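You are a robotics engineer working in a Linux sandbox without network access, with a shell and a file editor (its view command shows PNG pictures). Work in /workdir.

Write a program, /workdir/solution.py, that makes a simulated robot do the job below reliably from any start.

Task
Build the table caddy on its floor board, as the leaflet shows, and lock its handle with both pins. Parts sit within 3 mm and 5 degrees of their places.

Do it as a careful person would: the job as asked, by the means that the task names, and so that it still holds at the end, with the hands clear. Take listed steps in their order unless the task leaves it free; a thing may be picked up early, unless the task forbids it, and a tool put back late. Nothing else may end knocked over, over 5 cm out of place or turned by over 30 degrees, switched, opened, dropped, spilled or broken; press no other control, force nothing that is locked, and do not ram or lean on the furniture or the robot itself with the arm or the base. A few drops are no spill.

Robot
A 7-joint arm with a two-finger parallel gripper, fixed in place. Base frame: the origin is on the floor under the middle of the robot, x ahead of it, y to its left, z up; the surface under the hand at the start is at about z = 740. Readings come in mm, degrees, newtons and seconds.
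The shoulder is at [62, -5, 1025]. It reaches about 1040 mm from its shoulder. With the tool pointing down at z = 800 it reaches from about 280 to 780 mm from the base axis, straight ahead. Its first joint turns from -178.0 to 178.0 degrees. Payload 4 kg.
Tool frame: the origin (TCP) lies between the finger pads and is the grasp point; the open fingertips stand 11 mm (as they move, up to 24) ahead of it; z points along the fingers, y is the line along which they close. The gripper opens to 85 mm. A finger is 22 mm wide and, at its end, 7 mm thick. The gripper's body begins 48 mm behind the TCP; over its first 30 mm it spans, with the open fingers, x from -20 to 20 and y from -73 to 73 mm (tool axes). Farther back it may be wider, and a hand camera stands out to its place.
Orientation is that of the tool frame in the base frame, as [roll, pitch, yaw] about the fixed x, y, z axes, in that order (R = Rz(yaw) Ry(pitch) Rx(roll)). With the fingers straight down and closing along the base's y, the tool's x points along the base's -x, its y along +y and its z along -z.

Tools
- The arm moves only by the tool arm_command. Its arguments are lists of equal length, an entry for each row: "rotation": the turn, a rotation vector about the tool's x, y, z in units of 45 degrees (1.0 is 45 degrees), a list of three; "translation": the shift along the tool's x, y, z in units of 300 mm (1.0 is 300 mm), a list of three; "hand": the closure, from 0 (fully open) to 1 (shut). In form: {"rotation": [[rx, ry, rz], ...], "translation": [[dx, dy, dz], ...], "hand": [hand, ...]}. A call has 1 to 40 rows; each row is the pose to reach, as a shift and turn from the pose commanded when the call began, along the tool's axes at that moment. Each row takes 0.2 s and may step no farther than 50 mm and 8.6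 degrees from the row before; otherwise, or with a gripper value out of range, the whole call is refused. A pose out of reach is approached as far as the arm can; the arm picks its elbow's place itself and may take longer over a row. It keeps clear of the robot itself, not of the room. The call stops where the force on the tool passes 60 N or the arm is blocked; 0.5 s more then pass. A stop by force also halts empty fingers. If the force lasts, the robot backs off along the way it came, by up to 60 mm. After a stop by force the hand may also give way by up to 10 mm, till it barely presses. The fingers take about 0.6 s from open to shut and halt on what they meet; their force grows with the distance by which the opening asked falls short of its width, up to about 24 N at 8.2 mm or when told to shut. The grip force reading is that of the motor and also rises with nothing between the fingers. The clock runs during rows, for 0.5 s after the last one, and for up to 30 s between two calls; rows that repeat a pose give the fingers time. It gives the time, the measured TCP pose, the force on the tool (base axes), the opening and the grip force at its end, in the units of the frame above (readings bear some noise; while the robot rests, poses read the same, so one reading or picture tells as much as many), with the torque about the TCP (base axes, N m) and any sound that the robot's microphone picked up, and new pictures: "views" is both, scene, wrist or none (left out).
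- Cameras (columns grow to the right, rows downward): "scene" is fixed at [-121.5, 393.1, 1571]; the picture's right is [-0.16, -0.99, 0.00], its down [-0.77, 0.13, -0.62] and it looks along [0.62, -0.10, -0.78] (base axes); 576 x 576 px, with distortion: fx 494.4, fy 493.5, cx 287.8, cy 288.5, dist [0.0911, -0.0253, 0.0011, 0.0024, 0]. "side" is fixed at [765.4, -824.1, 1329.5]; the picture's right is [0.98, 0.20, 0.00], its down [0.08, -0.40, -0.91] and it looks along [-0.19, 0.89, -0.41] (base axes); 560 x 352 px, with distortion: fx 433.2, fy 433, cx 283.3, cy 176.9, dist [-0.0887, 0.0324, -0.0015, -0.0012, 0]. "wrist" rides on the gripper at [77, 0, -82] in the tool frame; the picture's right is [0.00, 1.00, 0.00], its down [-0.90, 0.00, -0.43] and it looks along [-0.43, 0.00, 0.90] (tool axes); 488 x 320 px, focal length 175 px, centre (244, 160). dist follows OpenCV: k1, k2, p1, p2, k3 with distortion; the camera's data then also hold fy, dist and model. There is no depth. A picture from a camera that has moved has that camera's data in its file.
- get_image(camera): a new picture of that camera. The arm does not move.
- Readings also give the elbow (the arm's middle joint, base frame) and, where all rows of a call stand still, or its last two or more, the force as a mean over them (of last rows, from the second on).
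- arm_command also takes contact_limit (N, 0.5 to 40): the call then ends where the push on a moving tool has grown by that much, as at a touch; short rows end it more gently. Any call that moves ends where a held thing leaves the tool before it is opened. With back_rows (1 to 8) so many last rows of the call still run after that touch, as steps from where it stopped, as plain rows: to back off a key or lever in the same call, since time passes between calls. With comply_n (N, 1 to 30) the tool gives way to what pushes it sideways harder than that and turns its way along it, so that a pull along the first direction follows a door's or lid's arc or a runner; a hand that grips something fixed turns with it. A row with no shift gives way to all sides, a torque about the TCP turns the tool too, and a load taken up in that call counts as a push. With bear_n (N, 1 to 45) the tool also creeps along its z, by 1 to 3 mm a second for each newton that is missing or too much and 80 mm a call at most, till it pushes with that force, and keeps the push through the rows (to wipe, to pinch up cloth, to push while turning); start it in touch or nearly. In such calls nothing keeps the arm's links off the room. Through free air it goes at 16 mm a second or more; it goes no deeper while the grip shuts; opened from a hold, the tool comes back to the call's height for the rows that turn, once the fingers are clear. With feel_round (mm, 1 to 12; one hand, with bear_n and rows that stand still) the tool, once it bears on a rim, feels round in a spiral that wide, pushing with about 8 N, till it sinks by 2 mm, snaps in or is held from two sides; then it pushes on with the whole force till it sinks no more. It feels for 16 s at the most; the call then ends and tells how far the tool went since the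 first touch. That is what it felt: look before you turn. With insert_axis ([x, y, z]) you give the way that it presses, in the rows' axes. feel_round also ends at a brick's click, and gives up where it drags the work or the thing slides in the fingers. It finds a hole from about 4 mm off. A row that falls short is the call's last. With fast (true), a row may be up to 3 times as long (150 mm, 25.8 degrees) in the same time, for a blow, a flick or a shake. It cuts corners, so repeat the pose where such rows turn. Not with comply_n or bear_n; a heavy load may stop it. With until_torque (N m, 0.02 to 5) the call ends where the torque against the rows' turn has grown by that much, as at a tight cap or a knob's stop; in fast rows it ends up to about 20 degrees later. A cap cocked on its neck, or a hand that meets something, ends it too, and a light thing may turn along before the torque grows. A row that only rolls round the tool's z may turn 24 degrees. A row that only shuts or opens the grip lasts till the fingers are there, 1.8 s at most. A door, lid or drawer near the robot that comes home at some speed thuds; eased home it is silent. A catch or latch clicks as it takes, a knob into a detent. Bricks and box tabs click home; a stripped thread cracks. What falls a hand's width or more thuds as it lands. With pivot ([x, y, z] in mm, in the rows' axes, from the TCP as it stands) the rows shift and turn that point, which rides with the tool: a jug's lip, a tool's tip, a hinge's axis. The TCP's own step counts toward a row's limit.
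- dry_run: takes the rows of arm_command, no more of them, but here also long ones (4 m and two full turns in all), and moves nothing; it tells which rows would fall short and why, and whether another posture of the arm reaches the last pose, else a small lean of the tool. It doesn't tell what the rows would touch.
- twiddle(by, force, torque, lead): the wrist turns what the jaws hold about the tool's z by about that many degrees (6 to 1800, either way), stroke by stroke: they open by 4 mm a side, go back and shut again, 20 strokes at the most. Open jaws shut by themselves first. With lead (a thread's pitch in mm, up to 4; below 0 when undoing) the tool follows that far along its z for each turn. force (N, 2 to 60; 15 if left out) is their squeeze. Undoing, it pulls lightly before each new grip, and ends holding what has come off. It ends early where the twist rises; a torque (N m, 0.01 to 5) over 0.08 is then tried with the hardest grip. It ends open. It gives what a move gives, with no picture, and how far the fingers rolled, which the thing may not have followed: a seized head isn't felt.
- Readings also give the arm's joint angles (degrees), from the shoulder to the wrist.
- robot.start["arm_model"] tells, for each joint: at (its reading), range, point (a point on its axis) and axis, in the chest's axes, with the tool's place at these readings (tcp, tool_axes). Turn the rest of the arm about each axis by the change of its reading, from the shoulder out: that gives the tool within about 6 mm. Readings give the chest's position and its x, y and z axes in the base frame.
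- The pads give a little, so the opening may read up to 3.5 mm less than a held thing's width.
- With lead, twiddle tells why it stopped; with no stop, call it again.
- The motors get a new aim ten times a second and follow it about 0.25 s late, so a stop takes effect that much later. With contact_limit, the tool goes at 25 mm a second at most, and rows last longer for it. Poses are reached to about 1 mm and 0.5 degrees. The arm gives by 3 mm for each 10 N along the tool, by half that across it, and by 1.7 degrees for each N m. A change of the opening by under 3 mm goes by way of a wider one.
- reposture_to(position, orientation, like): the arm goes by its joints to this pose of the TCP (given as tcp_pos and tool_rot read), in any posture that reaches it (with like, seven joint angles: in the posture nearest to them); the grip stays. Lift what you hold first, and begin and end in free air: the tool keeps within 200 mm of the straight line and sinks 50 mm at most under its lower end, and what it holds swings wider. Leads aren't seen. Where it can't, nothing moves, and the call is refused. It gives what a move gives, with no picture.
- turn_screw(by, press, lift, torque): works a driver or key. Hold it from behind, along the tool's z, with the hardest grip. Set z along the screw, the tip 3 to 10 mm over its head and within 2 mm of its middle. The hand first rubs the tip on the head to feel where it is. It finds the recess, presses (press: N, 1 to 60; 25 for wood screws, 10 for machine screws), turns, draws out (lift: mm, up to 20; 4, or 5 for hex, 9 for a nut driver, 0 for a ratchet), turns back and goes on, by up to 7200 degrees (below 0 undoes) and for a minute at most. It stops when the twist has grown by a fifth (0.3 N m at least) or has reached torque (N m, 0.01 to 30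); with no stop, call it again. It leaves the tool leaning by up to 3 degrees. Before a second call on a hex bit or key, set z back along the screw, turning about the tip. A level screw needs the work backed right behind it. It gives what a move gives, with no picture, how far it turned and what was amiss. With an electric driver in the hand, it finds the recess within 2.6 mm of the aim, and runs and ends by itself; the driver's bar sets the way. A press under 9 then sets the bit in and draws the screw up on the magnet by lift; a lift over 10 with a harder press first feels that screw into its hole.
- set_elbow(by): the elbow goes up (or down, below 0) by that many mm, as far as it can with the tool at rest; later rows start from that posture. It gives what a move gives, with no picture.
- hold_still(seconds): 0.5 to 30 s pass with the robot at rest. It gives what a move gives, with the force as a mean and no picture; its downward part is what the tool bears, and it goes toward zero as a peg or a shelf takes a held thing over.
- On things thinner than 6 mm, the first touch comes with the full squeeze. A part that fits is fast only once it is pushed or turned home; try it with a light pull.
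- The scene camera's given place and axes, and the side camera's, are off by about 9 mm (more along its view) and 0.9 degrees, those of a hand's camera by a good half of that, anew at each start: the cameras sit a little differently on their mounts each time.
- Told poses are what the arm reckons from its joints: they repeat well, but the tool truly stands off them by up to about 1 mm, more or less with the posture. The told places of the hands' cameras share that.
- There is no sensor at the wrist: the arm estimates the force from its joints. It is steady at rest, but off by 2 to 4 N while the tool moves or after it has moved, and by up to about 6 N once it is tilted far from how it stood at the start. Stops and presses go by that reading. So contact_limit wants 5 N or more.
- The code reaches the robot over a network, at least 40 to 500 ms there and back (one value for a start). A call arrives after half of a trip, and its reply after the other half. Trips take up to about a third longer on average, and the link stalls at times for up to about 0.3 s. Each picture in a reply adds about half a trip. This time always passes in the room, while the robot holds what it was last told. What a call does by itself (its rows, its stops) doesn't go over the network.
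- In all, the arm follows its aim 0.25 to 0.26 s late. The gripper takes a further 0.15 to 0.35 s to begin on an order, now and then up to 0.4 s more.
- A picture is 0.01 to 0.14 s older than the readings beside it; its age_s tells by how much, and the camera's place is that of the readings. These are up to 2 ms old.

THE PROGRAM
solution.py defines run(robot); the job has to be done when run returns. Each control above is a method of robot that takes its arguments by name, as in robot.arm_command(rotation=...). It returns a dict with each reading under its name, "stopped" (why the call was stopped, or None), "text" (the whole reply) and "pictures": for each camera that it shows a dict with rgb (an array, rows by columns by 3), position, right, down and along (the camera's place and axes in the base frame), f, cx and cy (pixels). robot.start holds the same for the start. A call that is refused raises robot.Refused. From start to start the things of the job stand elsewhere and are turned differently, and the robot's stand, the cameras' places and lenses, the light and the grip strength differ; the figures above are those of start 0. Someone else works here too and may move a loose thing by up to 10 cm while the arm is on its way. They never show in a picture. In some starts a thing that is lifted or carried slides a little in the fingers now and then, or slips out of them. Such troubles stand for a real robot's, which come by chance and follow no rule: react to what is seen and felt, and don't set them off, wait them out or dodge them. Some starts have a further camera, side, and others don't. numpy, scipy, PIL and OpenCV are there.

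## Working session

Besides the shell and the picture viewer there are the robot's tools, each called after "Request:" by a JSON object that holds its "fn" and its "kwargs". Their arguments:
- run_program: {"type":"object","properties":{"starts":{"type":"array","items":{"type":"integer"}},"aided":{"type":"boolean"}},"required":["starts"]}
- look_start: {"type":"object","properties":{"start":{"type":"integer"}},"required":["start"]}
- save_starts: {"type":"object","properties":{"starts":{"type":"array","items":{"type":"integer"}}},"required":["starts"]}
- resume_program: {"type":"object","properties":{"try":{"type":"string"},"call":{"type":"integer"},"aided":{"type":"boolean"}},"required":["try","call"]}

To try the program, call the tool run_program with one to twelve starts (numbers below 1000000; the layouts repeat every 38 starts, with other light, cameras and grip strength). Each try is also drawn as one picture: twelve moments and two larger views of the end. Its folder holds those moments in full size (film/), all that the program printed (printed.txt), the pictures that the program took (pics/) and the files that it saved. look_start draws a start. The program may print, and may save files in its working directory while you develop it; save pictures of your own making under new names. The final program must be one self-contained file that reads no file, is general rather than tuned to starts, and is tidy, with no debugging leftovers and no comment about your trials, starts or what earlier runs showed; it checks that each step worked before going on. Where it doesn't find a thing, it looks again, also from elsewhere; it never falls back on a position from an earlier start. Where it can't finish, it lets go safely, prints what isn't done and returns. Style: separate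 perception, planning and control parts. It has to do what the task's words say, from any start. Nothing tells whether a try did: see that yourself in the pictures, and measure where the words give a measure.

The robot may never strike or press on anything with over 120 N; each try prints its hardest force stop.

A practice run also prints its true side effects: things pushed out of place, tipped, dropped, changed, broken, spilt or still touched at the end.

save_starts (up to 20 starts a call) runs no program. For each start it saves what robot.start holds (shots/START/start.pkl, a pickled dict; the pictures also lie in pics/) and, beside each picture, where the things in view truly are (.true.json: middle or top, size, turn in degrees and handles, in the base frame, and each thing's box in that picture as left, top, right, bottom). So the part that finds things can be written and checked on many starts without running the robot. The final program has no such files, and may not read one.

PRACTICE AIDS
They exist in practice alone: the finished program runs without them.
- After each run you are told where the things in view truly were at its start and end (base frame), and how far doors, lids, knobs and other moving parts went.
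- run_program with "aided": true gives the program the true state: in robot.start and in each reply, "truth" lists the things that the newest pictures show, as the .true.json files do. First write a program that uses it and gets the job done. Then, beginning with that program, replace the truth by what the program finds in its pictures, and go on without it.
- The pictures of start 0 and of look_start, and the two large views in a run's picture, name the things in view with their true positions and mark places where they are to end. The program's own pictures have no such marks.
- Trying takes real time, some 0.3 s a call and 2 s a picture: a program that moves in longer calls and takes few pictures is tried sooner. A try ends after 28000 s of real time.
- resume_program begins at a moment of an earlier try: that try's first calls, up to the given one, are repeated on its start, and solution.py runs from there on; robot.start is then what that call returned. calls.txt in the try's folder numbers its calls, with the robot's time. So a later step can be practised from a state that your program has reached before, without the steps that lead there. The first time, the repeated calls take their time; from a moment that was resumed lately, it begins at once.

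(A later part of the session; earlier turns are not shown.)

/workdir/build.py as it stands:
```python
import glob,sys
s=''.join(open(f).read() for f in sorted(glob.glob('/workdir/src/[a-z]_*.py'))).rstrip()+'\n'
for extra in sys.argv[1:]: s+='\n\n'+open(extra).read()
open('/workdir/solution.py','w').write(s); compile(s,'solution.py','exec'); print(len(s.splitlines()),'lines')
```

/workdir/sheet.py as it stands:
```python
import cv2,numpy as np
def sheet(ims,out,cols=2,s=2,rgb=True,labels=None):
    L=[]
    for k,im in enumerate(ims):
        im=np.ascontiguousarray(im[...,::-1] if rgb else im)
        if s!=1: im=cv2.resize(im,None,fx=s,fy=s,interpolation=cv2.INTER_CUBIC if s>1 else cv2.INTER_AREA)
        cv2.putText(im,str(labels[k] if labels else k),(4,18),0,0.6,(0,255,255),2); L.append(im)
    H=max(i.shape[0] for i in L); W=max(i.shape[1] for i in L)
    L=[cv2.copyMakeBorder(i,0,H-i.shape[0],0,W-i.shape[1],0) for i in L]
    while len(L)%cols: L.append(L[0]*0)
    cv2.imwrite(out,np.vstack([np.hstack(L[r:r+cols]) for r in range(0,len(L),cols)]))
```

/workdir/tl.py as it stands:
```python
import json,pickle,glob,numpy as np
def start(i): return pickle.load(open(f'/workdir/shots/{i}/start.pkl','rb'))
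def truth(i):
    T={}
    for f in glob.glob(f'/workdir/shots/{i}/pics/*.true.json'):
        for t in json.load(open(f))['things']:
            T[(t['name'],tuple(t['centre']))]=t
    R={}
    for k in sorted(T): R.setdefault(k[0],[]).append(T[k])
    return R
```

```bash
cd /workdir && cat src/f_control.py
```

```text
# ======================================================================================
# Control
# ======================================================================================

class Trouble(Exception):
    """A step did not go as it should."""
    weight = 1      # toward giving up


class Moved(Trouble):
    """A thing is not where it was thought to be."""

    def __init__(self, body):
        super().__init__(f"the {body.name} is not where it was")
        self.body = body


class Misfit(Trouble):
    """A part does not go into its place."""
    weight = 5


class Stuck(Trouble):
    """The planner knows no way on."""
    weight = 6


class GiveUp(Exception):
    """The job cannot be finished."""


LOOKOUT_Z = 1040.0      # over all that is on the table, with the wrist under the shelf
RETRY_OFFSETS = [(0, 0), (0, 0), (0, 1.4), (0, -1.4), (1.3, 0), (-1.3, 0), (1.2, 1.4), (-1.2, -1.4), (1.2, -1.4),
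                 (-1.2, 1.4), (0, 2.8), (0, -2.8), (2.6, 0), (-2.6, 0)]
SLIDING_WAYS = [(24, 2.0, 0.0), (14, 3.5, -1.0), (14, 0.5, 1.0), (14, 2.0, -2.0)]     # the bar's stroke, dip and lift


class Arm:
    """The robot's arm and hand. Every move is given from the measured pose, so that errors don't add up."""

    def __init__(self, robot):
        self.robot, self.closure, self.hand = robot, 0.0, Body("hand", None)
        self.note(robot.start)

    def note(self, reply):
        self.pose = pose(reply["tcp_pos"], Rotation.from_euler("xyz", reply["tool_rot"], degrees=True).as_matrix())
        self.hand.local = self.pose
        self.width = float(np.clip(reply["width"], 0, FULL_OPENING))
        self.joints, self.elbow = reply["joint angles"], np.array(reply["elbow"], float)
        self.stopped = reply.get("stopped")

    def call(self, control, **arguments):
        try:
            self.note(getattr(self.robot, control)(**arguments))
        except self.robot.Refused as refusal:
            raise Trouble(f"the robot refused a move: {refusal}") from refusal

    def follow(self, path, **options):
        """Goes through these tool poses, a row each. Returns False if the arm was stopped on the way."""
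        path, origin = list(path), self.pose
        while path:
            rows = [inverse(origin) @ tool for tool in path[:40]]
            turns = [turn_vector(row[:3, :3]) for row in rows]
            count = next((i for i, vector in enumerate(turns) if np.linalg.norm(vector) > 165), len(rows))
            self.call("arm_command", rotation=[(vector / 45).tolist() for vector in turns[:count]],
                      translation=[(row[:3, 3] / 300).tolist() for row in rows[:count]],
                      hand=[self.closure] * count, views="none", **options)
            if self.stopped:
                return False
            origin, path = path[count - 1], path[count:]
        return True

    def glide(self, goal, step=15.0, **options):
        """A straight move."""
        first, last = tool_coordinates(self.pose), tool_coordinates(goal)
        last[5] = first[5] + wrap(last[5] - first[5])
        return self.follow(smooth_path([first, last], step, 4.0), **options)

    def settle(self, goal, tries=2):
        """Takes up what friction in the joints has left of a move."""
        for _ in range(tries):
            distance, angle = gap(self.pose, goal)
            if distance > 0.35 or angle > 0.15:
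                self.glide(goal)

    def set_opening(self, width):
        widths, closures = (0, 8.3, 17.3, 25.3, 41.9, 67.8, FULL_OPENING), (1, 0.9, 0.8, 0.7, 0.5, 0.2, 0)
        self.closure = float(np.interp(width, widths, closures))
        self.follow([self.pose] * 3)

    def rest(self):
        self.call("hold_still", seconds=0.5)

    def picture(self, camera):
        return self.robot.get_image(camera=camera)["pictures"][camera]


class Worker:
    """The skills: looking, travelling, taking a part and putting it somewhere."""

    def __init__(self, robot):
        self.arm, self.reach = Arm(robot), Reach(robot.start)
        self.scene = Scene(robot.start, self.arm.hand)
        self.planner = Planner(self.scene, self.reach)
        self.held, self.grasp = None, None
        self.eye = np.array(robot.start["pictures"]["scene"]["position"], float)
        self.aim = np.eye(4)        # the tool pose at which the present move is to take or leave a part

    # ---- looking

    def view(self, name, picture):
        tool = self.arm.pose
        boxes = hand_boxes(round(self.arm.width)).grown(1.5).moved(tool)
        if name == "wrist":
            eye = np.array([picture["position"]], float)
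            boxes = boxes.subset([boxes.subset(i).distance_to(eye)[0] > 8 for i in range(len(boxes.centre))])
        else:
            ends = (apply(tool, -self.reach.hand * Z), self.reach.shoulder)
            boxes = Boxes.join([boxes] + [Boxes.beam(end, self.arm.elbow, Z, 55, 55, 45) for end in ends])
        return self.scene.view(name, picture, boxes)

    def look(self, cameras=("wrist", "scene")):
        self.arm.rest()
        self.check_hold()
        return [self.view(name, self.arm.picture(name)) for name in cameras]

    def lookout(self, spot, height, roll):
        """A tool pose over a spot, drawn in as far as the arm needs, with the last joint at about `roll`."""
        azimuth = self.reach.azimuth(spot)
        radius = max(np.linalg.norm(spot[:2] - self.reach.shoulder[:2]), 340)
        while True:
            tool = pose(self.reach.polar(radius, azimuth, height), turn(Z * (azimuth + roll)) @ POINTING_DOWN)
            if self.planner.arm_room(tool) > 35 or radius < 340:
                return tool
            radius -= 15

    def look_from_above(self, spot, roll):
        hanging = apply(self.scene.in_hand(self.held), self.held.shape.corners)[:, 2].max() if self.held else 0
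        self.travel(self.lookout(spot, LOOKOUT_Z + max(0, hanging - 70), roll))
        return self.look(self.scene.mounts)

    def seek(self, body, views=()):
        """Finds a thing that is not where it was thought to be, looking from further places if need be."""
        scene, spot, side = self.scene, body.middle(), np.sign(self.arm.joints[6])
        near_views, is_part = [view for view in views if view.name == "wrist"], body in scene.parts.values()
        for swing, roll in ((0, 60), (0, 150), (0, -60), (-22, -140), (22, -90), (-40, 0), (40, 90)):
            try:
                fresh = self.look_from_above(apply(flat(0, 0, 0, swing), spot), roll * side)
            except Moved:
                raise
            except Trouble:
                continue
            if near_views and is_part and body not in scene.things():
                scene.review(near_views + fresh)
            if near_views and scene.locate(body, near_views + fresh, spot, 300 if swing == 0 else 520):
                if body.parent or not is_part or self.held:
                    return
                fresh += self.views_around(body.middle())
                if scene.find(body, fresh, body.middle(), 60 + np.max(body.shape.high - body.shape.low) / 2):
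                    return scene.review(fresh)
            near_views += [view for view in fresh if view.name == "wrist"]
        raise GiveUp(f"the {body.name} is nowhere to be seen")

    def views_around(self, spot):
        """Pictures of a spot from close by and from several sides."""
        views, side = [], np.sign(self.arm.joints[6])
        for roll in (120, 20, -80):
            for height in (150, 230):
                tool = self.lookout(spot, spot[2] + height, roll * side)
                if hand_boxes(round(self.arm.width)).moved(tool).clearance(self.planner.obstacles()) > 25:
                    with contextlib.suppress(Trouble):
                        self.travel(tool)
                        views += self.look()
                        break
        return views

    def check_on(self, body, views, bar_shifted=False):
        """Makes sure that a thing at rest is where it is thought to be."""
        before = body.pose
        if not self.scene.follow_up(body, views, bar_shifted):
            raise Moved(body)
        distance, angle = gap(before, body.pose)
        if distance > 9 or angle > 5:
            raise Trouble(f"the {body.name} has shifted")

    def check_hold(self):
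        """Notices a part that has left the fingers."""
        if self.held and not self.grasp.holds(self.arm.width):
            part, self.held = self.held, None
            part.put(part.pose)
            self.scene.placed.discard(part)
            self.arm.set_opening(self.grasp.width + 2 * FINGER_ROOMS[-1])
            self.arm.glide(self.arm.pose @ pose(-self.grasp.standoff * Z), step=10.0)
            raise Moved(part)

    # ---- moving

    def raise_elbow(self):
        """The arm lets its elbow drift aside, while the planner reckons with it up."""
        sag = self.reach.joints(self.arm.pose[None])[1][0, 2] - self.arm.elbow[2]
        if sag > 20:
            self.arm.call("set_elbow", by=sag)
            self.check_hold()

    def straighten_arm(self):
        """High over the table, brings the arm into the elbow-up posture that the planner reckons with."""
        azimuth = self.reach.azimuth(self.arm.pose[:3, 3])
        self.arm.call("reposture_to", position=self.arm.pose[:3, 3].tolist(), orientation=[180, 0, azimuth + 120],
                      like=[azimuth, 20, 0, 80, 0, 80, 120])

    def travel(self, goal):
        """Takes the hand to a pose through free air."""
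        for _ in range(3):
            path = self.planner.route(self.arm.pose, goal, round(self.arm.width), self.held, self.arm.joints[6])
            if path is None:
                if self.held or self.arm.pose[2, 3] < LOOKOUT_Z - 5:
                    self.feel_to(shifted(self.arm.pose, np.clip(LOOKOUT_Z - self.arm.pose[2, 3], 0, 40) * Z))
                else:
                    self.straighten_arm()
                continue
            arrived = self.arm.follow(path)
            self.check_hold()
            if not arrived:
                break
            self.raise_elbow()
            distance, angle = gap(self.arm.pose, goal)
            if distance < 8 and angle < 4:
                return
        raise Trouble("the arm did not get through")

    def ease_to(self, goal):
        """A slow, straight move."""
        self.arm.glide(goal, step=6.0)
        self.check_hold()

    def feel_to(self, goal, limit=8.0):
        """A straight move that ends at a touch. Returns how far it fell short."""
        self.arm.glide(goal, step=5.0, contact_limit=limit)
        self.check_hold()
        return gap(self.arm.pose, goal)[0]

    def carrying(self, frame):
        """The tool pose that brings the held part to this pose."""
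        return frame @ inverse(self.scene.in_hand(self.held))

    # ---- taking and putting

    def take(self, part, grasp):
        arm, scene, source = self.arm, self.scene, self.planner.source_of(part)
        self.aim = source.pose @ grasp.tool
        opening = self.planner.opening(self.aim, grasp, self.planner.obstacles(part))[0]
        arm.set_opening(opening)
        self.travel(self.aim @ pose(-grasp.standoff * Z))
        self.check_on(part, self.look())
        tool = part.pose @ grasp.tool
        arm.glide(tool @ pose((8 - grasp.standoff) * Z))
        if self.feel_to(tool @ pose(-8 * Z)) > 3 or self.feel_to(tool) > 3:
            arm.glide(tool @ pose(-grasp.standoff * Z))
            raise Moved(part)
        arm.settle(tool)
        miss = inverse(tool) @ arm.pose
        arm.set_opening(0)
        if not grasp.holds(arm.width):
            if arm.width < 3:
                scene.empty_spots.append(part.middle())
            arm.set_opening(opening)
            arm.glide(tool @ pose(-grasp.standoff * Z))
            raise Moved(part)
        part.anchor = inverse(grasp.tool @ in_pad_plane(miss))
        scene.hang(part)
        self.held, self.grasp = part, grasp
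        self.planner.laid_down.discard(part)
        if source.run:
            self.ease_to(shifted(arm.pose, -source.run * source.way_in))

    def measure_hold(self, station, views, refine=True):
        """Corrects where the held part sits in the fingers and makes sure that it can still get to its station."""
        part = self.held
        hold = self.scene.follow_hold(part, views, refine)
        if not hold.seen and part.shape is not PIN:
            raise Trouble(f"the {part.name} is not seen where it should be in the fingers")
        if hold.slid:
            self.grasp = Grasp(part.shape, inverse(part.anchor), self.grasp.width)
            if np.isinf(self.planner.costs(part, station, [self.grasp])[0]):
                raise Trouble(f"the {part.name} has slid too far in the fingers")
        return hold

    def show_hold(self, station):
        """Shows the fixed cameras how the held part hangs in the fingers, and comes back."""
        part = self.held
        self.travel(self.planner.display(self.hovering(station), round(self.arm.width), part, self.eye))
        self.measure_hold(station, self.look(self.scene.mounts))
        part.anchor = in_pad_plane(self.scene.in_hand(part) @ inverse(part.anchor)) @ part.anchor
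        self.scene.hang(part)
        self.hover(station)

    def hovering(self, station):
        """The tool pose that holds the part before a station; higher over a socket, as far as the arm reaches."""
        extras = (35, 18, 0) if station.way_in[2] < -0.9 else (0,)
        tools = np.array([self.carrying(station.short_of(station.run + extra)) for extra in extras])
        return next((tool for tool, margin in zip(tools, self.reach.judge(tools)[0]) if margin > 8), tools[-1])

    def hover(self, station):
        self.aim = self.carrying(station.pose)
        self.travel(self.hovering(station))

    def line_up(self, station):
        """Measures the held part and its station, and brings the part to just before the way in."""
        near = shown = False
        for _ in range(7):
            views = self.look()
            refine = not (near and self.held.shape is PIN)      # a pin's tip merges with the hole
            hold = self.measure_hold(station, views, refine)
            if station.parent:
                self.check_on(station.parent, views)
            if hold.unclear and (hold.slid or not shown and not near):
                self.show_hold(station)
                near, shown = False, True
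                continue
            near = not hold.slid
            goal = self.carrying(station.short_of(station.depth + 5)) if near else self.hovering(station)
            distance, angle = gap(self.arm.pose, goal)
            self.ease_to(goal)
            if near and distance < 2 and angle < 0.8:
                return

    def push_in(self, station, offset):
        """Moves the held part along its way in till it meets something. Returns how far it is from its place."""
        stages = np.arange(station.depth + 1.5, 4, -9.0 if np.any(station.lean) else -16.5)
        for distance in np.append(stages, -6):
            goal = shifted(self.carrying(station.short_of(distance)), offset)
            if self.feel_to(goal, 9.0) > 3 and distance > 0:
                break
            if distance > station.depth:
                self.arm.settle(goal)
        return (station.pose - self.held.pose)[:3, 3] @ station.way_in

    def put(self, station):
        """Lowers the held part into a station and lets go of it there."""
        part = self.held
        if self.grasp.rough:
            return self.lay_down(station)
        self.hover(station)
        for x, y in RETRY_OFFSETS:
            self.line_up(station)
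            short = self.push_in(station, station.pose[:3, :3] @ (x, y, 0))
            if short < (5.0 if part.shape is PIN else 2.5):
                return self.let_go(station)
            if part.shape is PIN and abs(short - station.depth) < 8:    # it stands on the rim: that tells how low it hangs
                felt = shifted(part.pose, (short - station.depth + 0.4) * station.way_in)
                part.anchor = shifted(part.anchor, (inverse(self.arm.pose) @ felt - part.anchor)[:3, 3])
                self.scene.hang(part)
            self.ease_to(self.carrying(station.short_of(station.depth + 8)))
            self.ease_to(self.hovering(station))
        raise Misfit(f"the {part.name} does not go in")

    def lay_down(self, station):
        """Lowers the held part over a free spot, however it hangs in the fingers, till it touches, and lets go."""
        self.hover(station)
        self.feel_to(shifted(self.carrying(station.pose), -25 * Z), 7.0)
        self.planner.laid_down.add(self.held)
        self.let_go(Station(self.held.pose))

    def enter_hole(self, station):
        """Brings the tip of the held bar into an end board. A miss shows as the light caddy gives way."""
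        for across, up in RETRY_OFFSETS[:6]:
            self.line_up(station)
            offset = station.frame[:3, :3] @ (0, across, up)
            tools = [shifted(self.carrying(station.short_of(station.depth + way)), offset) for way in (1.5, -14, 8)]
            self.ease_to(tools[0])
            self.arm.settle(tools[0])
            if self.feel_to(tools[1], 7.0) < 3 and self.scene.follow_drag(self.look()) < 3:
                return
            self.ease_to(tools[2])
        raise Misfit("the handle bar does not go into its hole")

    def slide(self, station):
        """Pushes the held bar on to a station, stroke by stroke. Where it jams, the light caddy goes along.

        An end board leans with the bar that rubs in it, so a bar that runs through just one goes with its tip dipped.
        """
        side = np.sign(station.local[0, 3])
        hole, hinge = pose((side * SLOT_X, 0, HOLE_Z)), np.cross(Z, station.local_way) * abs(side)

        def tool(left, dip, lift):
            local = shifted(station.local, lift * Z - left * station.local_way)
            return self.carrying(station.frame @ hole @ pose(rotation=turn(hinge * dip)) @ inverse(hole) @ local)

        def to_go():
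            return (station.pose - self.held.pose)[:3, 3] @ station.way_in

        for stroke, dip, lift in SLIDING_WAYS:
            self.ease_to(tool(to_go(), dip, lift))
            for _ in range(int(150 / stroke)):
                short = self.feel_to(tool(max(to_go() - stroke, 0) if to_go() > stroke + 4 else 0, dip, lift), 7.0)
                if self.scene.follow_drag(self.look()) > 4 or short > 4:
                    break
                if to_go() < 4:
                    return self.ease_to(self.carrying(station.pose))
            self.ease_to(tool(to_go() + 7, dip, lift))
        self.leave_threaded()
        raise Misfit("the handle bar jams in its hole")

    def leave_threaded(self):
        """Lets go of the bar where it is in the end boards."""
        floor = self.scene.floor
        self.let_go(Station(inverse(floor.pose) @ self.held.pose, floor))

    def rock(self, station, stroke):
        """The end boards lean with the bar that rubs in them: ever shorter strokes leave them upright round it."""
        strokes = [0] + [reach * (-1) ** i for i, reach in enumerate(np.arange(stroke, 1.5, -0.8))] + [0, 0]
        self.arm.follow(self.carrying(station.short_of(-way))
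                        for way in np.interp(np.arange(0, len(strokes) - 1, 0.2), range(len(strokes)), strokes))
        self.check_hold()
        self.arm.settle(self.carrying(station.pose))

    def let_go(self, station):
        part, self.held = self.held, None
        tool = self.arm.pose
        part.put(station.pose, station.parent)
        self.scene.placed.add(part)
        self.arm.set_opening(self.planner.opening(tool, self.grasp, self.planner.obstacles(part))[0])
        self.arm.glide(tool @ pose(-self.grasp.standoff * Z), step=10.0)
        self.check_on(part, self.look(), bar_shifted=part.shape is BAR)
```

```bash
cd /workdir && cat src/g_job.py
```

```text
# ======================================================================================
# The job
# ======================================================================================

STEPS = {END_BOARD: "both end boards", RAIL: "both side rails", DIVIDER: "the divider", BAR: "the handle bar",
         PIN: "both pins"}
BALANCED_X = SLOT_X - 3     # the middle of a bar that is balanced in one end board
MOST_SETBACKS = 50
MOST_MOVES = 100


class Job(Worker):
    """The leaflet's steps, in their order."""

    def __init__(self, robot):
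        super().__init__(robot)
        self.first_views = [self.view(name, picture) for name, picture in robot.start["pictures"].items()]
        self.centrings = 0

    # ---- finding things

    def survey(self):
        """Finds everything on the table and corrects the cameras' places."""
        scene, arm = self.scene, self.arm
        camera = next(view for view in self.first_views if view.name == "scene").pose
        spot = apply(camera, Z * (TABLE_Z - camera[2, 3]) / camera[2, 2])
        spot = scene.floor_guesses(self.first_views, spot, 450)[0][:3, 3]
        arm.glide(shifted(arm.pose, (LOOKOUT_Z - arm.pose[2, 3]) * Z), step=30)
        if arm.joints[1] < 0 or abs(arm.joints[2]) > 60 or abs(arm.joints[4]) > 45:
            self.straighten_arm()
        side = np.sign(arm.joints[6])
        for scale in (1.0, 1.0, 0.85, 1.15):
            views = []
            for swing, roll, inward in ((0, 150, 0.9), (-8, 70, 1), (8, -70, 1)):
                with contextlib.suppress(Trouble):
                    views += self.look_from_above(apply(flat(0, 0, 0, swing * side), spot) * inward * scale, roll * side)
            if len(views) > len(scene.mounts):
                if scene.align_cameras(views, spot) and np.linalg.norm(scene.floor.middle() - spot) < 130:
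                    break
                spot = scene.floor.middle()
            side = -side
        else:
            raise GiveUp("the floor board is nowhere to be seen")
        for body in (scene.kits["end kit"], scene.leaflet, scene.kits["rail kit"], scene.bar):
            if not scene.find(body, views, scene.floor.middle(), 520):
                body.put(scene.floor.pose)
                self.seek(body, views)
            scene.calibrate(views)
        for roll in (-140, -50, 45, 140):
            with contextlib.suppress(Trouble):
                self.travel(self.lookout(scene.floor.middle(), 900, roll * side))
                views += self.look(["wrist"])
        scene.calibrate(views)

    # ---- what is done and what is not

    def sitter(self, shape, parent, local):
        """The part that sits in a seat, if any."""
        for part in self.scene.parts.values():
            if part.shape is shape and part.parent is parent:
                gaps = [gap(part.local @ twin, local) for twin in shape.twins]
                if any(distance < 3 and angle < 5 for distance, angle in gaps):
                    return part
        return None

    def open_seats(self, shape):
        return [seat for seat in self.scene.seats(shape) if not self.sitter(shape, *seat)]

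    def spare(self, shape):
        seated = [self.sitter(shape, *seat) for seat in self.scene.seats(shape)]
        return [part for part in self.scene.parts.values() if part.shape is shape and part not in seated]

    def undone(self):
        return [shape for shape in STEPS if self.open_seats(shape)]

    def off_centre(self, limit, most_tries):
        """Whether the handle bar is to be centred once more."""
        return abs(self.scene.bar.local[0, 3]) > limit and self.centrings < most_tries

    # ---- the steps

    def fetch(self, parts, goals):
        """Gets one of the parts into the hand, a loose one first. Returns the station that it is to be brought to."""
        choices = [[self.held]] if self.held else [[part for part in parts if (part.parent is None) is loose]
                                                   for loose in (True, False)]
        for choice in filter(None, choices):
            move = self.planner.next_move(choice, goals, self.grasp if self.held else None)
            if move:
                if not self.held:
                    self.take(*move[:2])
                return move[2]
        raise Stuck(f"no way to bring the {(self.held or parts[0]).name} to its place")

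    def fit_part(self, shape):
        """Puts an end board, a slat or a pin in from above. A pin leans away from the end board till it is past it."""
        goals = [[Station(local, parent, depth=SEAT_DEPTH[shape], lean=Y * 5 * np.sign(local[0, 3]) * (shape is PIN))]
                 for parent, local in self.open_seats(shape)]
        self.put(self.fetch(self.spare(shape), goals))

    def start_handle(self):
        """Pushes the bar through one end board till it is balanced there."""
        floor, bar = self.scene.floor, self.scene.bar
        entries = [Station(flat(-side * BALANCED_X, 0, HOLE_Z), floor, side * X, depth=134) for side in (1, -1)]
        station = self.fetch([bar], [entries])
        if station.parent is not floor:
            return self.put(station)
        self.hover(station)
        self.enter_hole(station)
        self.slide(station)
        self.let_go(station)

    def push_handle(self):
        """Takes the bar that hangs in an end board and pushes it on: through the other one, or just to the middle."""
        floor, bar = self.scene.floor, self.scene.bar
        offset, begin = bar.local[0, 3], Station(bar.local, floor)
        target = np.sign(offset) * BALANCED_X if abs(offset) > BALANCED_X + 15 else 0.0
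        level = min((flat(target, 0, HOLE_Z) @ twin for twin in BAR.twins), key=lambda seat: gap(seat, bar.local)[1])
        home = Station(level, floor, -np.sign(offset) * X, depth=36, run=abs(offset - target))
        grasp = self.planner.cheapest(bar, *self.planner.taking(bar), [home])[1]
        if grasp is None:
            raise Stuck("no way to push the handle bar through")
        self.take(bar, grasp)
        try:
            if abs(offset) > 25 and not target:
                self.enter_hole(home)
            else:
                self.centrings += not target
                self.measure_hold(home, self.look())
        except Trouble:
            if self.held:
                self.ease_to(self.carrying(begin.pose))
                self.let_go(begin)
            raise
        self.slide(home)
        if not target:
            self.rock(home, 9.0 if len(self.scene.family(bar)) == 1 else 2.5)
        self.let_go(home)
        if not target:
            self.check_on(bar, self.look_from_above(floor.middle(), 80 * np.sign(self.arm.joints[6])), bar_shifted=True)

    def next_step(self):
        """Does the next move that the leaflet asks for. Returns False if there is none."""
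        bar, undone = self.scene.bar, self.undone()
        if not undone:
            return False
        if self.held and self.held.shape is not undone[0]:
            self.set_down()
        elif undone[0] is PIN and len(self.open_seats(PIN)) == 2 and not self.held and self.off_centre(1.3, 2):
            self.push_handle()
        elif undone[0] is not BAR:
            self.fit_part(undone[0])
        elif bar.parent is self.scene.floor:
            self.push_handle()
        else:
            self.start_handle()
        return True

    def centre_handle(self):
        """Sets the pinned bar right if the pins have drawn it aside. Returns whether it was touched."""
        if self.off_centre(1.8, 4):
            with contextlib.suppress(Stuck):
                self.push_handle()
                return True
        return False

    def inspect(self):
        """Checks each part of the caddy from above, with the hand well clear."""
        floor, side = self.scene.floor, np.sign(self.arm.joints[6])
        views = self.look_from_above(floor.middle(), 80 * side) + self.look_from_above(floor.middle(), -80 * side)
        for part in self.scene.parts.values():
            if not self.scene.confirmed(views, [part]) or part.shape is END_BOARD:
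                self.check_on(part, views, bar_shifted=True)

    def recover(self, trouble):
        """Finds again whatever has moved or is lost; after other trouble, checks on everything."""
        scene = self.scene
        if self.held is scene.bar and len(scene.bearings()):
            self.leave_threaded()
        lost = [body for body in (scene.floor, *scene.parts.values()) if body not in scene.things()]
        if isinstance(trouble, Moved):
            lost += [trouble.body] * (trouble.body not in lost)
        elif self.held and (isinstance(trouble, Stuck) or self.grasp.rough):
            return self.get_rid_of_part()
        elif not lost:
            views = self.look_from_above(scene.floor.middle(), 60 * np.sign(self.arm.joints[6]))
            if self.held:
                scene.follow_hold(self.held, views)
                self.grasp = Grasp(self.held.shape, inverse(self.held.anchor), self.grasp.width)
            roots = {part.lineage()[-1] for part in scene.parts.values()} - {scene.hand} | {scene.floor}
            lost = [root for root in scene.things() if root in roots
                    and (not scene.follow_up(root, views, bar_shifted=True)
                         or isinstance(trouble, Stuck) and root in scene.parts.values())]
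        for body in lost:
            self.seek(body)

    def build(self):
        trouble, setbacks = None, 0
        for _ in range(MOST_MOVES):
            try:
                if trouble:
                    self.recover(trouble)
                    trouble = None
                if not self.next_step():
                    self.inspect()
                    if not self.undone() and not self.centre_handle():
                        return
            except Trouble as setback:
                trouble, setbacks = setback, setbacks + setback.weight
                if isinstance(setback, Stuck):
                    self.planner.failures.clear()
                elif not isinstance(setback, Moved):
                    self.planner.failures.append(self.aim)
                if setbacks > MOST_SETBACKS:
                    break
        raise GiveUp(str(trouble or "the parts do not stay in their places"))

    def set_down(self):
        """Puts the held part into a holder or onto the table."""
        rest = self.planner.cheapest(self.held, [self.grasp], np.zeros(1), self.planner.rests(self.held))[2]
        if rest is None:
            raise Stuck(f"no place to set the {self.held.name} down")
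        self.put(rest)

    def get_rid_of_part(self):
        """Lays the held part down as it hangs in the fingers."""
        places = self.planner.open_places(self.held, [self.held.pose[:3, :3]])
        station = self.planner.cheapest(self.held, [self.grasp], np.zeros(1), places)[2]
        spot, ground = self.planner.free_spots(self.held, 1)[0]
        self.lay_down(station or Station(resting_pose(self.held.shape, self.held.pose[:3, :3], ground + 20, spot)))

    def stand_down(self):
        """Puts down whatever is held and takes the hand away."""
        for way in (self.set_down, self.get_rid_of_part):
            with contextlib.suppress(Trouble):
                if self.held:
                    way()
        with contextlib.suppress(Trouble):
            self.travel(self.lookout(self.arm.pose[:3, 3], LOOKOUT_Z, 0))


def run(robot):
    job = Job(robot)
    try:
        job.survey()
        job.build()
        print("The caddy is built and its handle is locked with both pins.")
    except (GiveUp, Trouble) as reason:
        job.stand_down()
        print(f"Stopped: {reason}. Not fitted: {', '.join(STEPS[shape] for shape in job.undone()) or 'nothing'}.")
```

```bash
cd /workdir && export OMP_NUM_THREADS=1 OPENBLAS_NUM_THREADS=1 && python build.py x_debug.py && cat dev.py | head -40 && (timeout 560 python sim.py "range(1,38,2)" > o1.txt 2>&1 & timeout 560 python sim.py "range(12,38,2)" > o2.txt 2>&1; wait); cut -c1-200 o1.txt o2.txt
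```

```text
2626 lines
import glob,pickle,sys,time
exec(''.join(open(f).read() for f in sorted(glob.glob('/workdir/src/[a-z]_*.py'))))
from tl import start,truth
from sheet import sheet
np.set_printoptions(suppress=True,precision=2,linewidth=170)
CAM_IN_TOOL=None
def tool_of(r): return pose(r['tcp_pos'],Rotation.from_euler('xyz',r['tool_rot'],degrees=True).as_matrix())
def overlay(view,bodies,everything=None,s=3,crop=None,meas=False):
    im=cv2.resize(view.rgb,None,fx=s,fy=s,interpolation=cv2.INTER_CUBIC)
    S=EdgeSamples(view,bodies,solids_of(everything or bodies))
    if S.count:
        off,con=S.measure(1.5)
        for p,o,c in zip(S.pixels,off,con):
            q=(p+0.5)*s-0.5
            cv2.circle(im,(int(round(q[0]*16)),int(round(q[1]*16))),10,(0,255,0) if abs(o)<0.6 and c>0.04 else (255,0,255),-1,cv2.LINE_AA,4)
        if crop=='auto':
            lo=np.maximum(S.pixels.min(0)-12,0).astype(int); hi=(S.pixels.max(0)+12).astype(int); crop=(lo[0],lo[1],hi[0],hi[1])
    if crop is not None and crop!='auto': im=im[crop[1]*s:crop[3]*s,crop[0]*s:crop[2]*s]
    return im
def p6(T): return np.r_[T[:3,3],turn_vector(T[:3,:3])]
def true_bodies(i):
    t=truth(i); B={}
    f=t['caddy floor'][0]; B['floor']=Body('floor',FLOOR,flat(*f['centre'][:2],756,f['yaw']))
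    e=t['end board']; d=t['short divider'][0]; mid=np.mean([x['centre'] for x in e],0); 
    for yaw in (d['yaw'],d['yaw']+180):
        K=flat(*d['centre'][:2],749,yaw)@flat(30,85,0)
        if np.linalg.norm(apply(K,(-27.5,45,0))[:2]-mid[:2])<30: B['end kit']=Body('end kit',END_KIT,K)
    r=t['side rail']; mid=np.mean([x['centre'] for x in r],0); yaw=wrap(2*(r[0]['yaw']-90+45))/2-45
    B['rail kit']=Body('rail kit',RAIL_KIT,flat(*mid[:2],749,yaw)@flat(-44,0,0))
    for n,(sh,k,loc) in PARTS.items(): B[n]=Body(n,sh,loc.copy(),B[k])
    if 'handle bar' in t:
        b=t['handle bar'][0]; B['bar']=Body('bar',BAR,flat(*b['centre'],b['yaw']))
    return B

def load(path):
    """returns scene, views, dump"""
    d=pickle.load(open(path,'rb')); st=d['state']
    hand=Body('hand',None); sc=Scene({'pictures':st['mounts']},hand); sc.usual={k:tuple(v) for k,v in st['usual'].items()}
    B={b.name:b for b in [sc.hand,sc.grip,sc.floor,sc.leaflet,*sc.kits.values(),*sc.parts.values()]}
    for n,(loc,par,pl) in st['bodies'].items():
1 ok room 16 12s e:w12t38 e:w12t22 h:w16t15 p:w16t30[18,7] p:w16t0[-9,5]
3 ok room 35 14s e:w12t8 p:w16t0[8,5] p:w16t0[-9,5]
5 ok room 26 13s e:w12t15 e:w12t8 p:w16t0[8,5] p:w16t0[-9,5]
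7 ok room -5 11s e:w12t8 p:w16t0[-9,5] p:w16t0[8,5]
9 ok room 30 12s p:w16t0[8,5] p:w16t0[-9,5]
11 ok room 22 10s e:w12t23 e:w12t15 p:w16t0[-9,5] p:w16t0[-9,5]
13 ok room 15 10s e:w12t15 e:w12t8 p:w16t0[8,5] p:w16t0[-9,5]
15 ok room 19 7s e:w40t30 e:w12t23 h:w16t15 p:w16t30[18,7] p:w16t0[-9,5]
17 ok room 11 10s e:w12t23 e:w12t8 p:w16t15[-12,5] p:w16t0[8,5]
19 ok room 10 7s e:w12t30 e:w12t23 p:w16t30[18,7] p:w16t0[8,5]
21 ok room 25 12s p:w16t0[-9,5] p:w16t0[8,5]
23 ok room 11 11s p:w16t15[12,5] p:w16t0[8,5]
25 ok room 30 9s h:w16t15 p:w16t15[12,5] p:w16t0[8,5]
27 ok room 20 7s e:w12t15 e:w12t8 h:w16t15 p:w16t15[12,5] p:w16t0[-9,5]
29 ok room -4 6s e:w12t15 e:w12t15 p:w16t15[-12,5] p:w16t0[9,5]
31 ok room 18 8s e:w12t23 e:w12t15 p:w16t30[18,7] p:w16t0[8,5]
33 ok room -1 9s e:w12t15 e:w12t8 s:w8t15 h:w16t30 p:w16t45[21,9] p:w16t0[-9,5]
35 ok room 12 12s p:w16t0[-9,5] p:w16t0[9,5]
37 ok room 16 8s e:w12t38 e:w12t23 p:w16t30[18,7] p:w16t0[8,5]
12 ok room 8 16s p:w16t0[8,5] p:w16t0[-9,5]
14 ok room 16 12s e:w12t7 p:w16t0[-9,5] p:w16t0[-9,5]
16 ok room 7 7s e:w12t45 e:w12t30 p:w16t30[18,7] p:w16t0[-9,5]
18 ok room 27 10s e:w12t23 e:w12t15 p:w16t0[8,5] p:w16t0[-9,5]
20 ok room -1 9s e:w12t15 e:w12t15 p:w16t15[12,5] p:w16t0[-9,5]
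22 ok room 6 9s e:w40t30 e:w12t23 p:w16t0[8,5] p:w16t0[8,5]
24 ok room 9 9s e:w40t8 p:w16t15[-12,5] p:w16t0[8,5]
26 ok room 32 12s h:w16t15 p:w16t0[8,5] p:w16t0[8,5]
28 ok room 27 10s e:w12t8 e:w12t8 p:w16t0[8,5] p:w16t0[-9,5]
30 ok room 33 12s e:w12t8 e:w12t8 p:w16t0[8,5] p:w16t0[-9,5]
32 ok room 11 7s e:w40t8 e:w12t15 p:w16t15[-12,5] p:w16t0[8,5]
34 ok room 15 7s e:w12t15 e:w12t8 p:w16t15[12,5] p:w16t0[-9,5]
36 ok room 40 11s e:w12t8 p:w16t0[8,5] p:w16t0[8,5]
```

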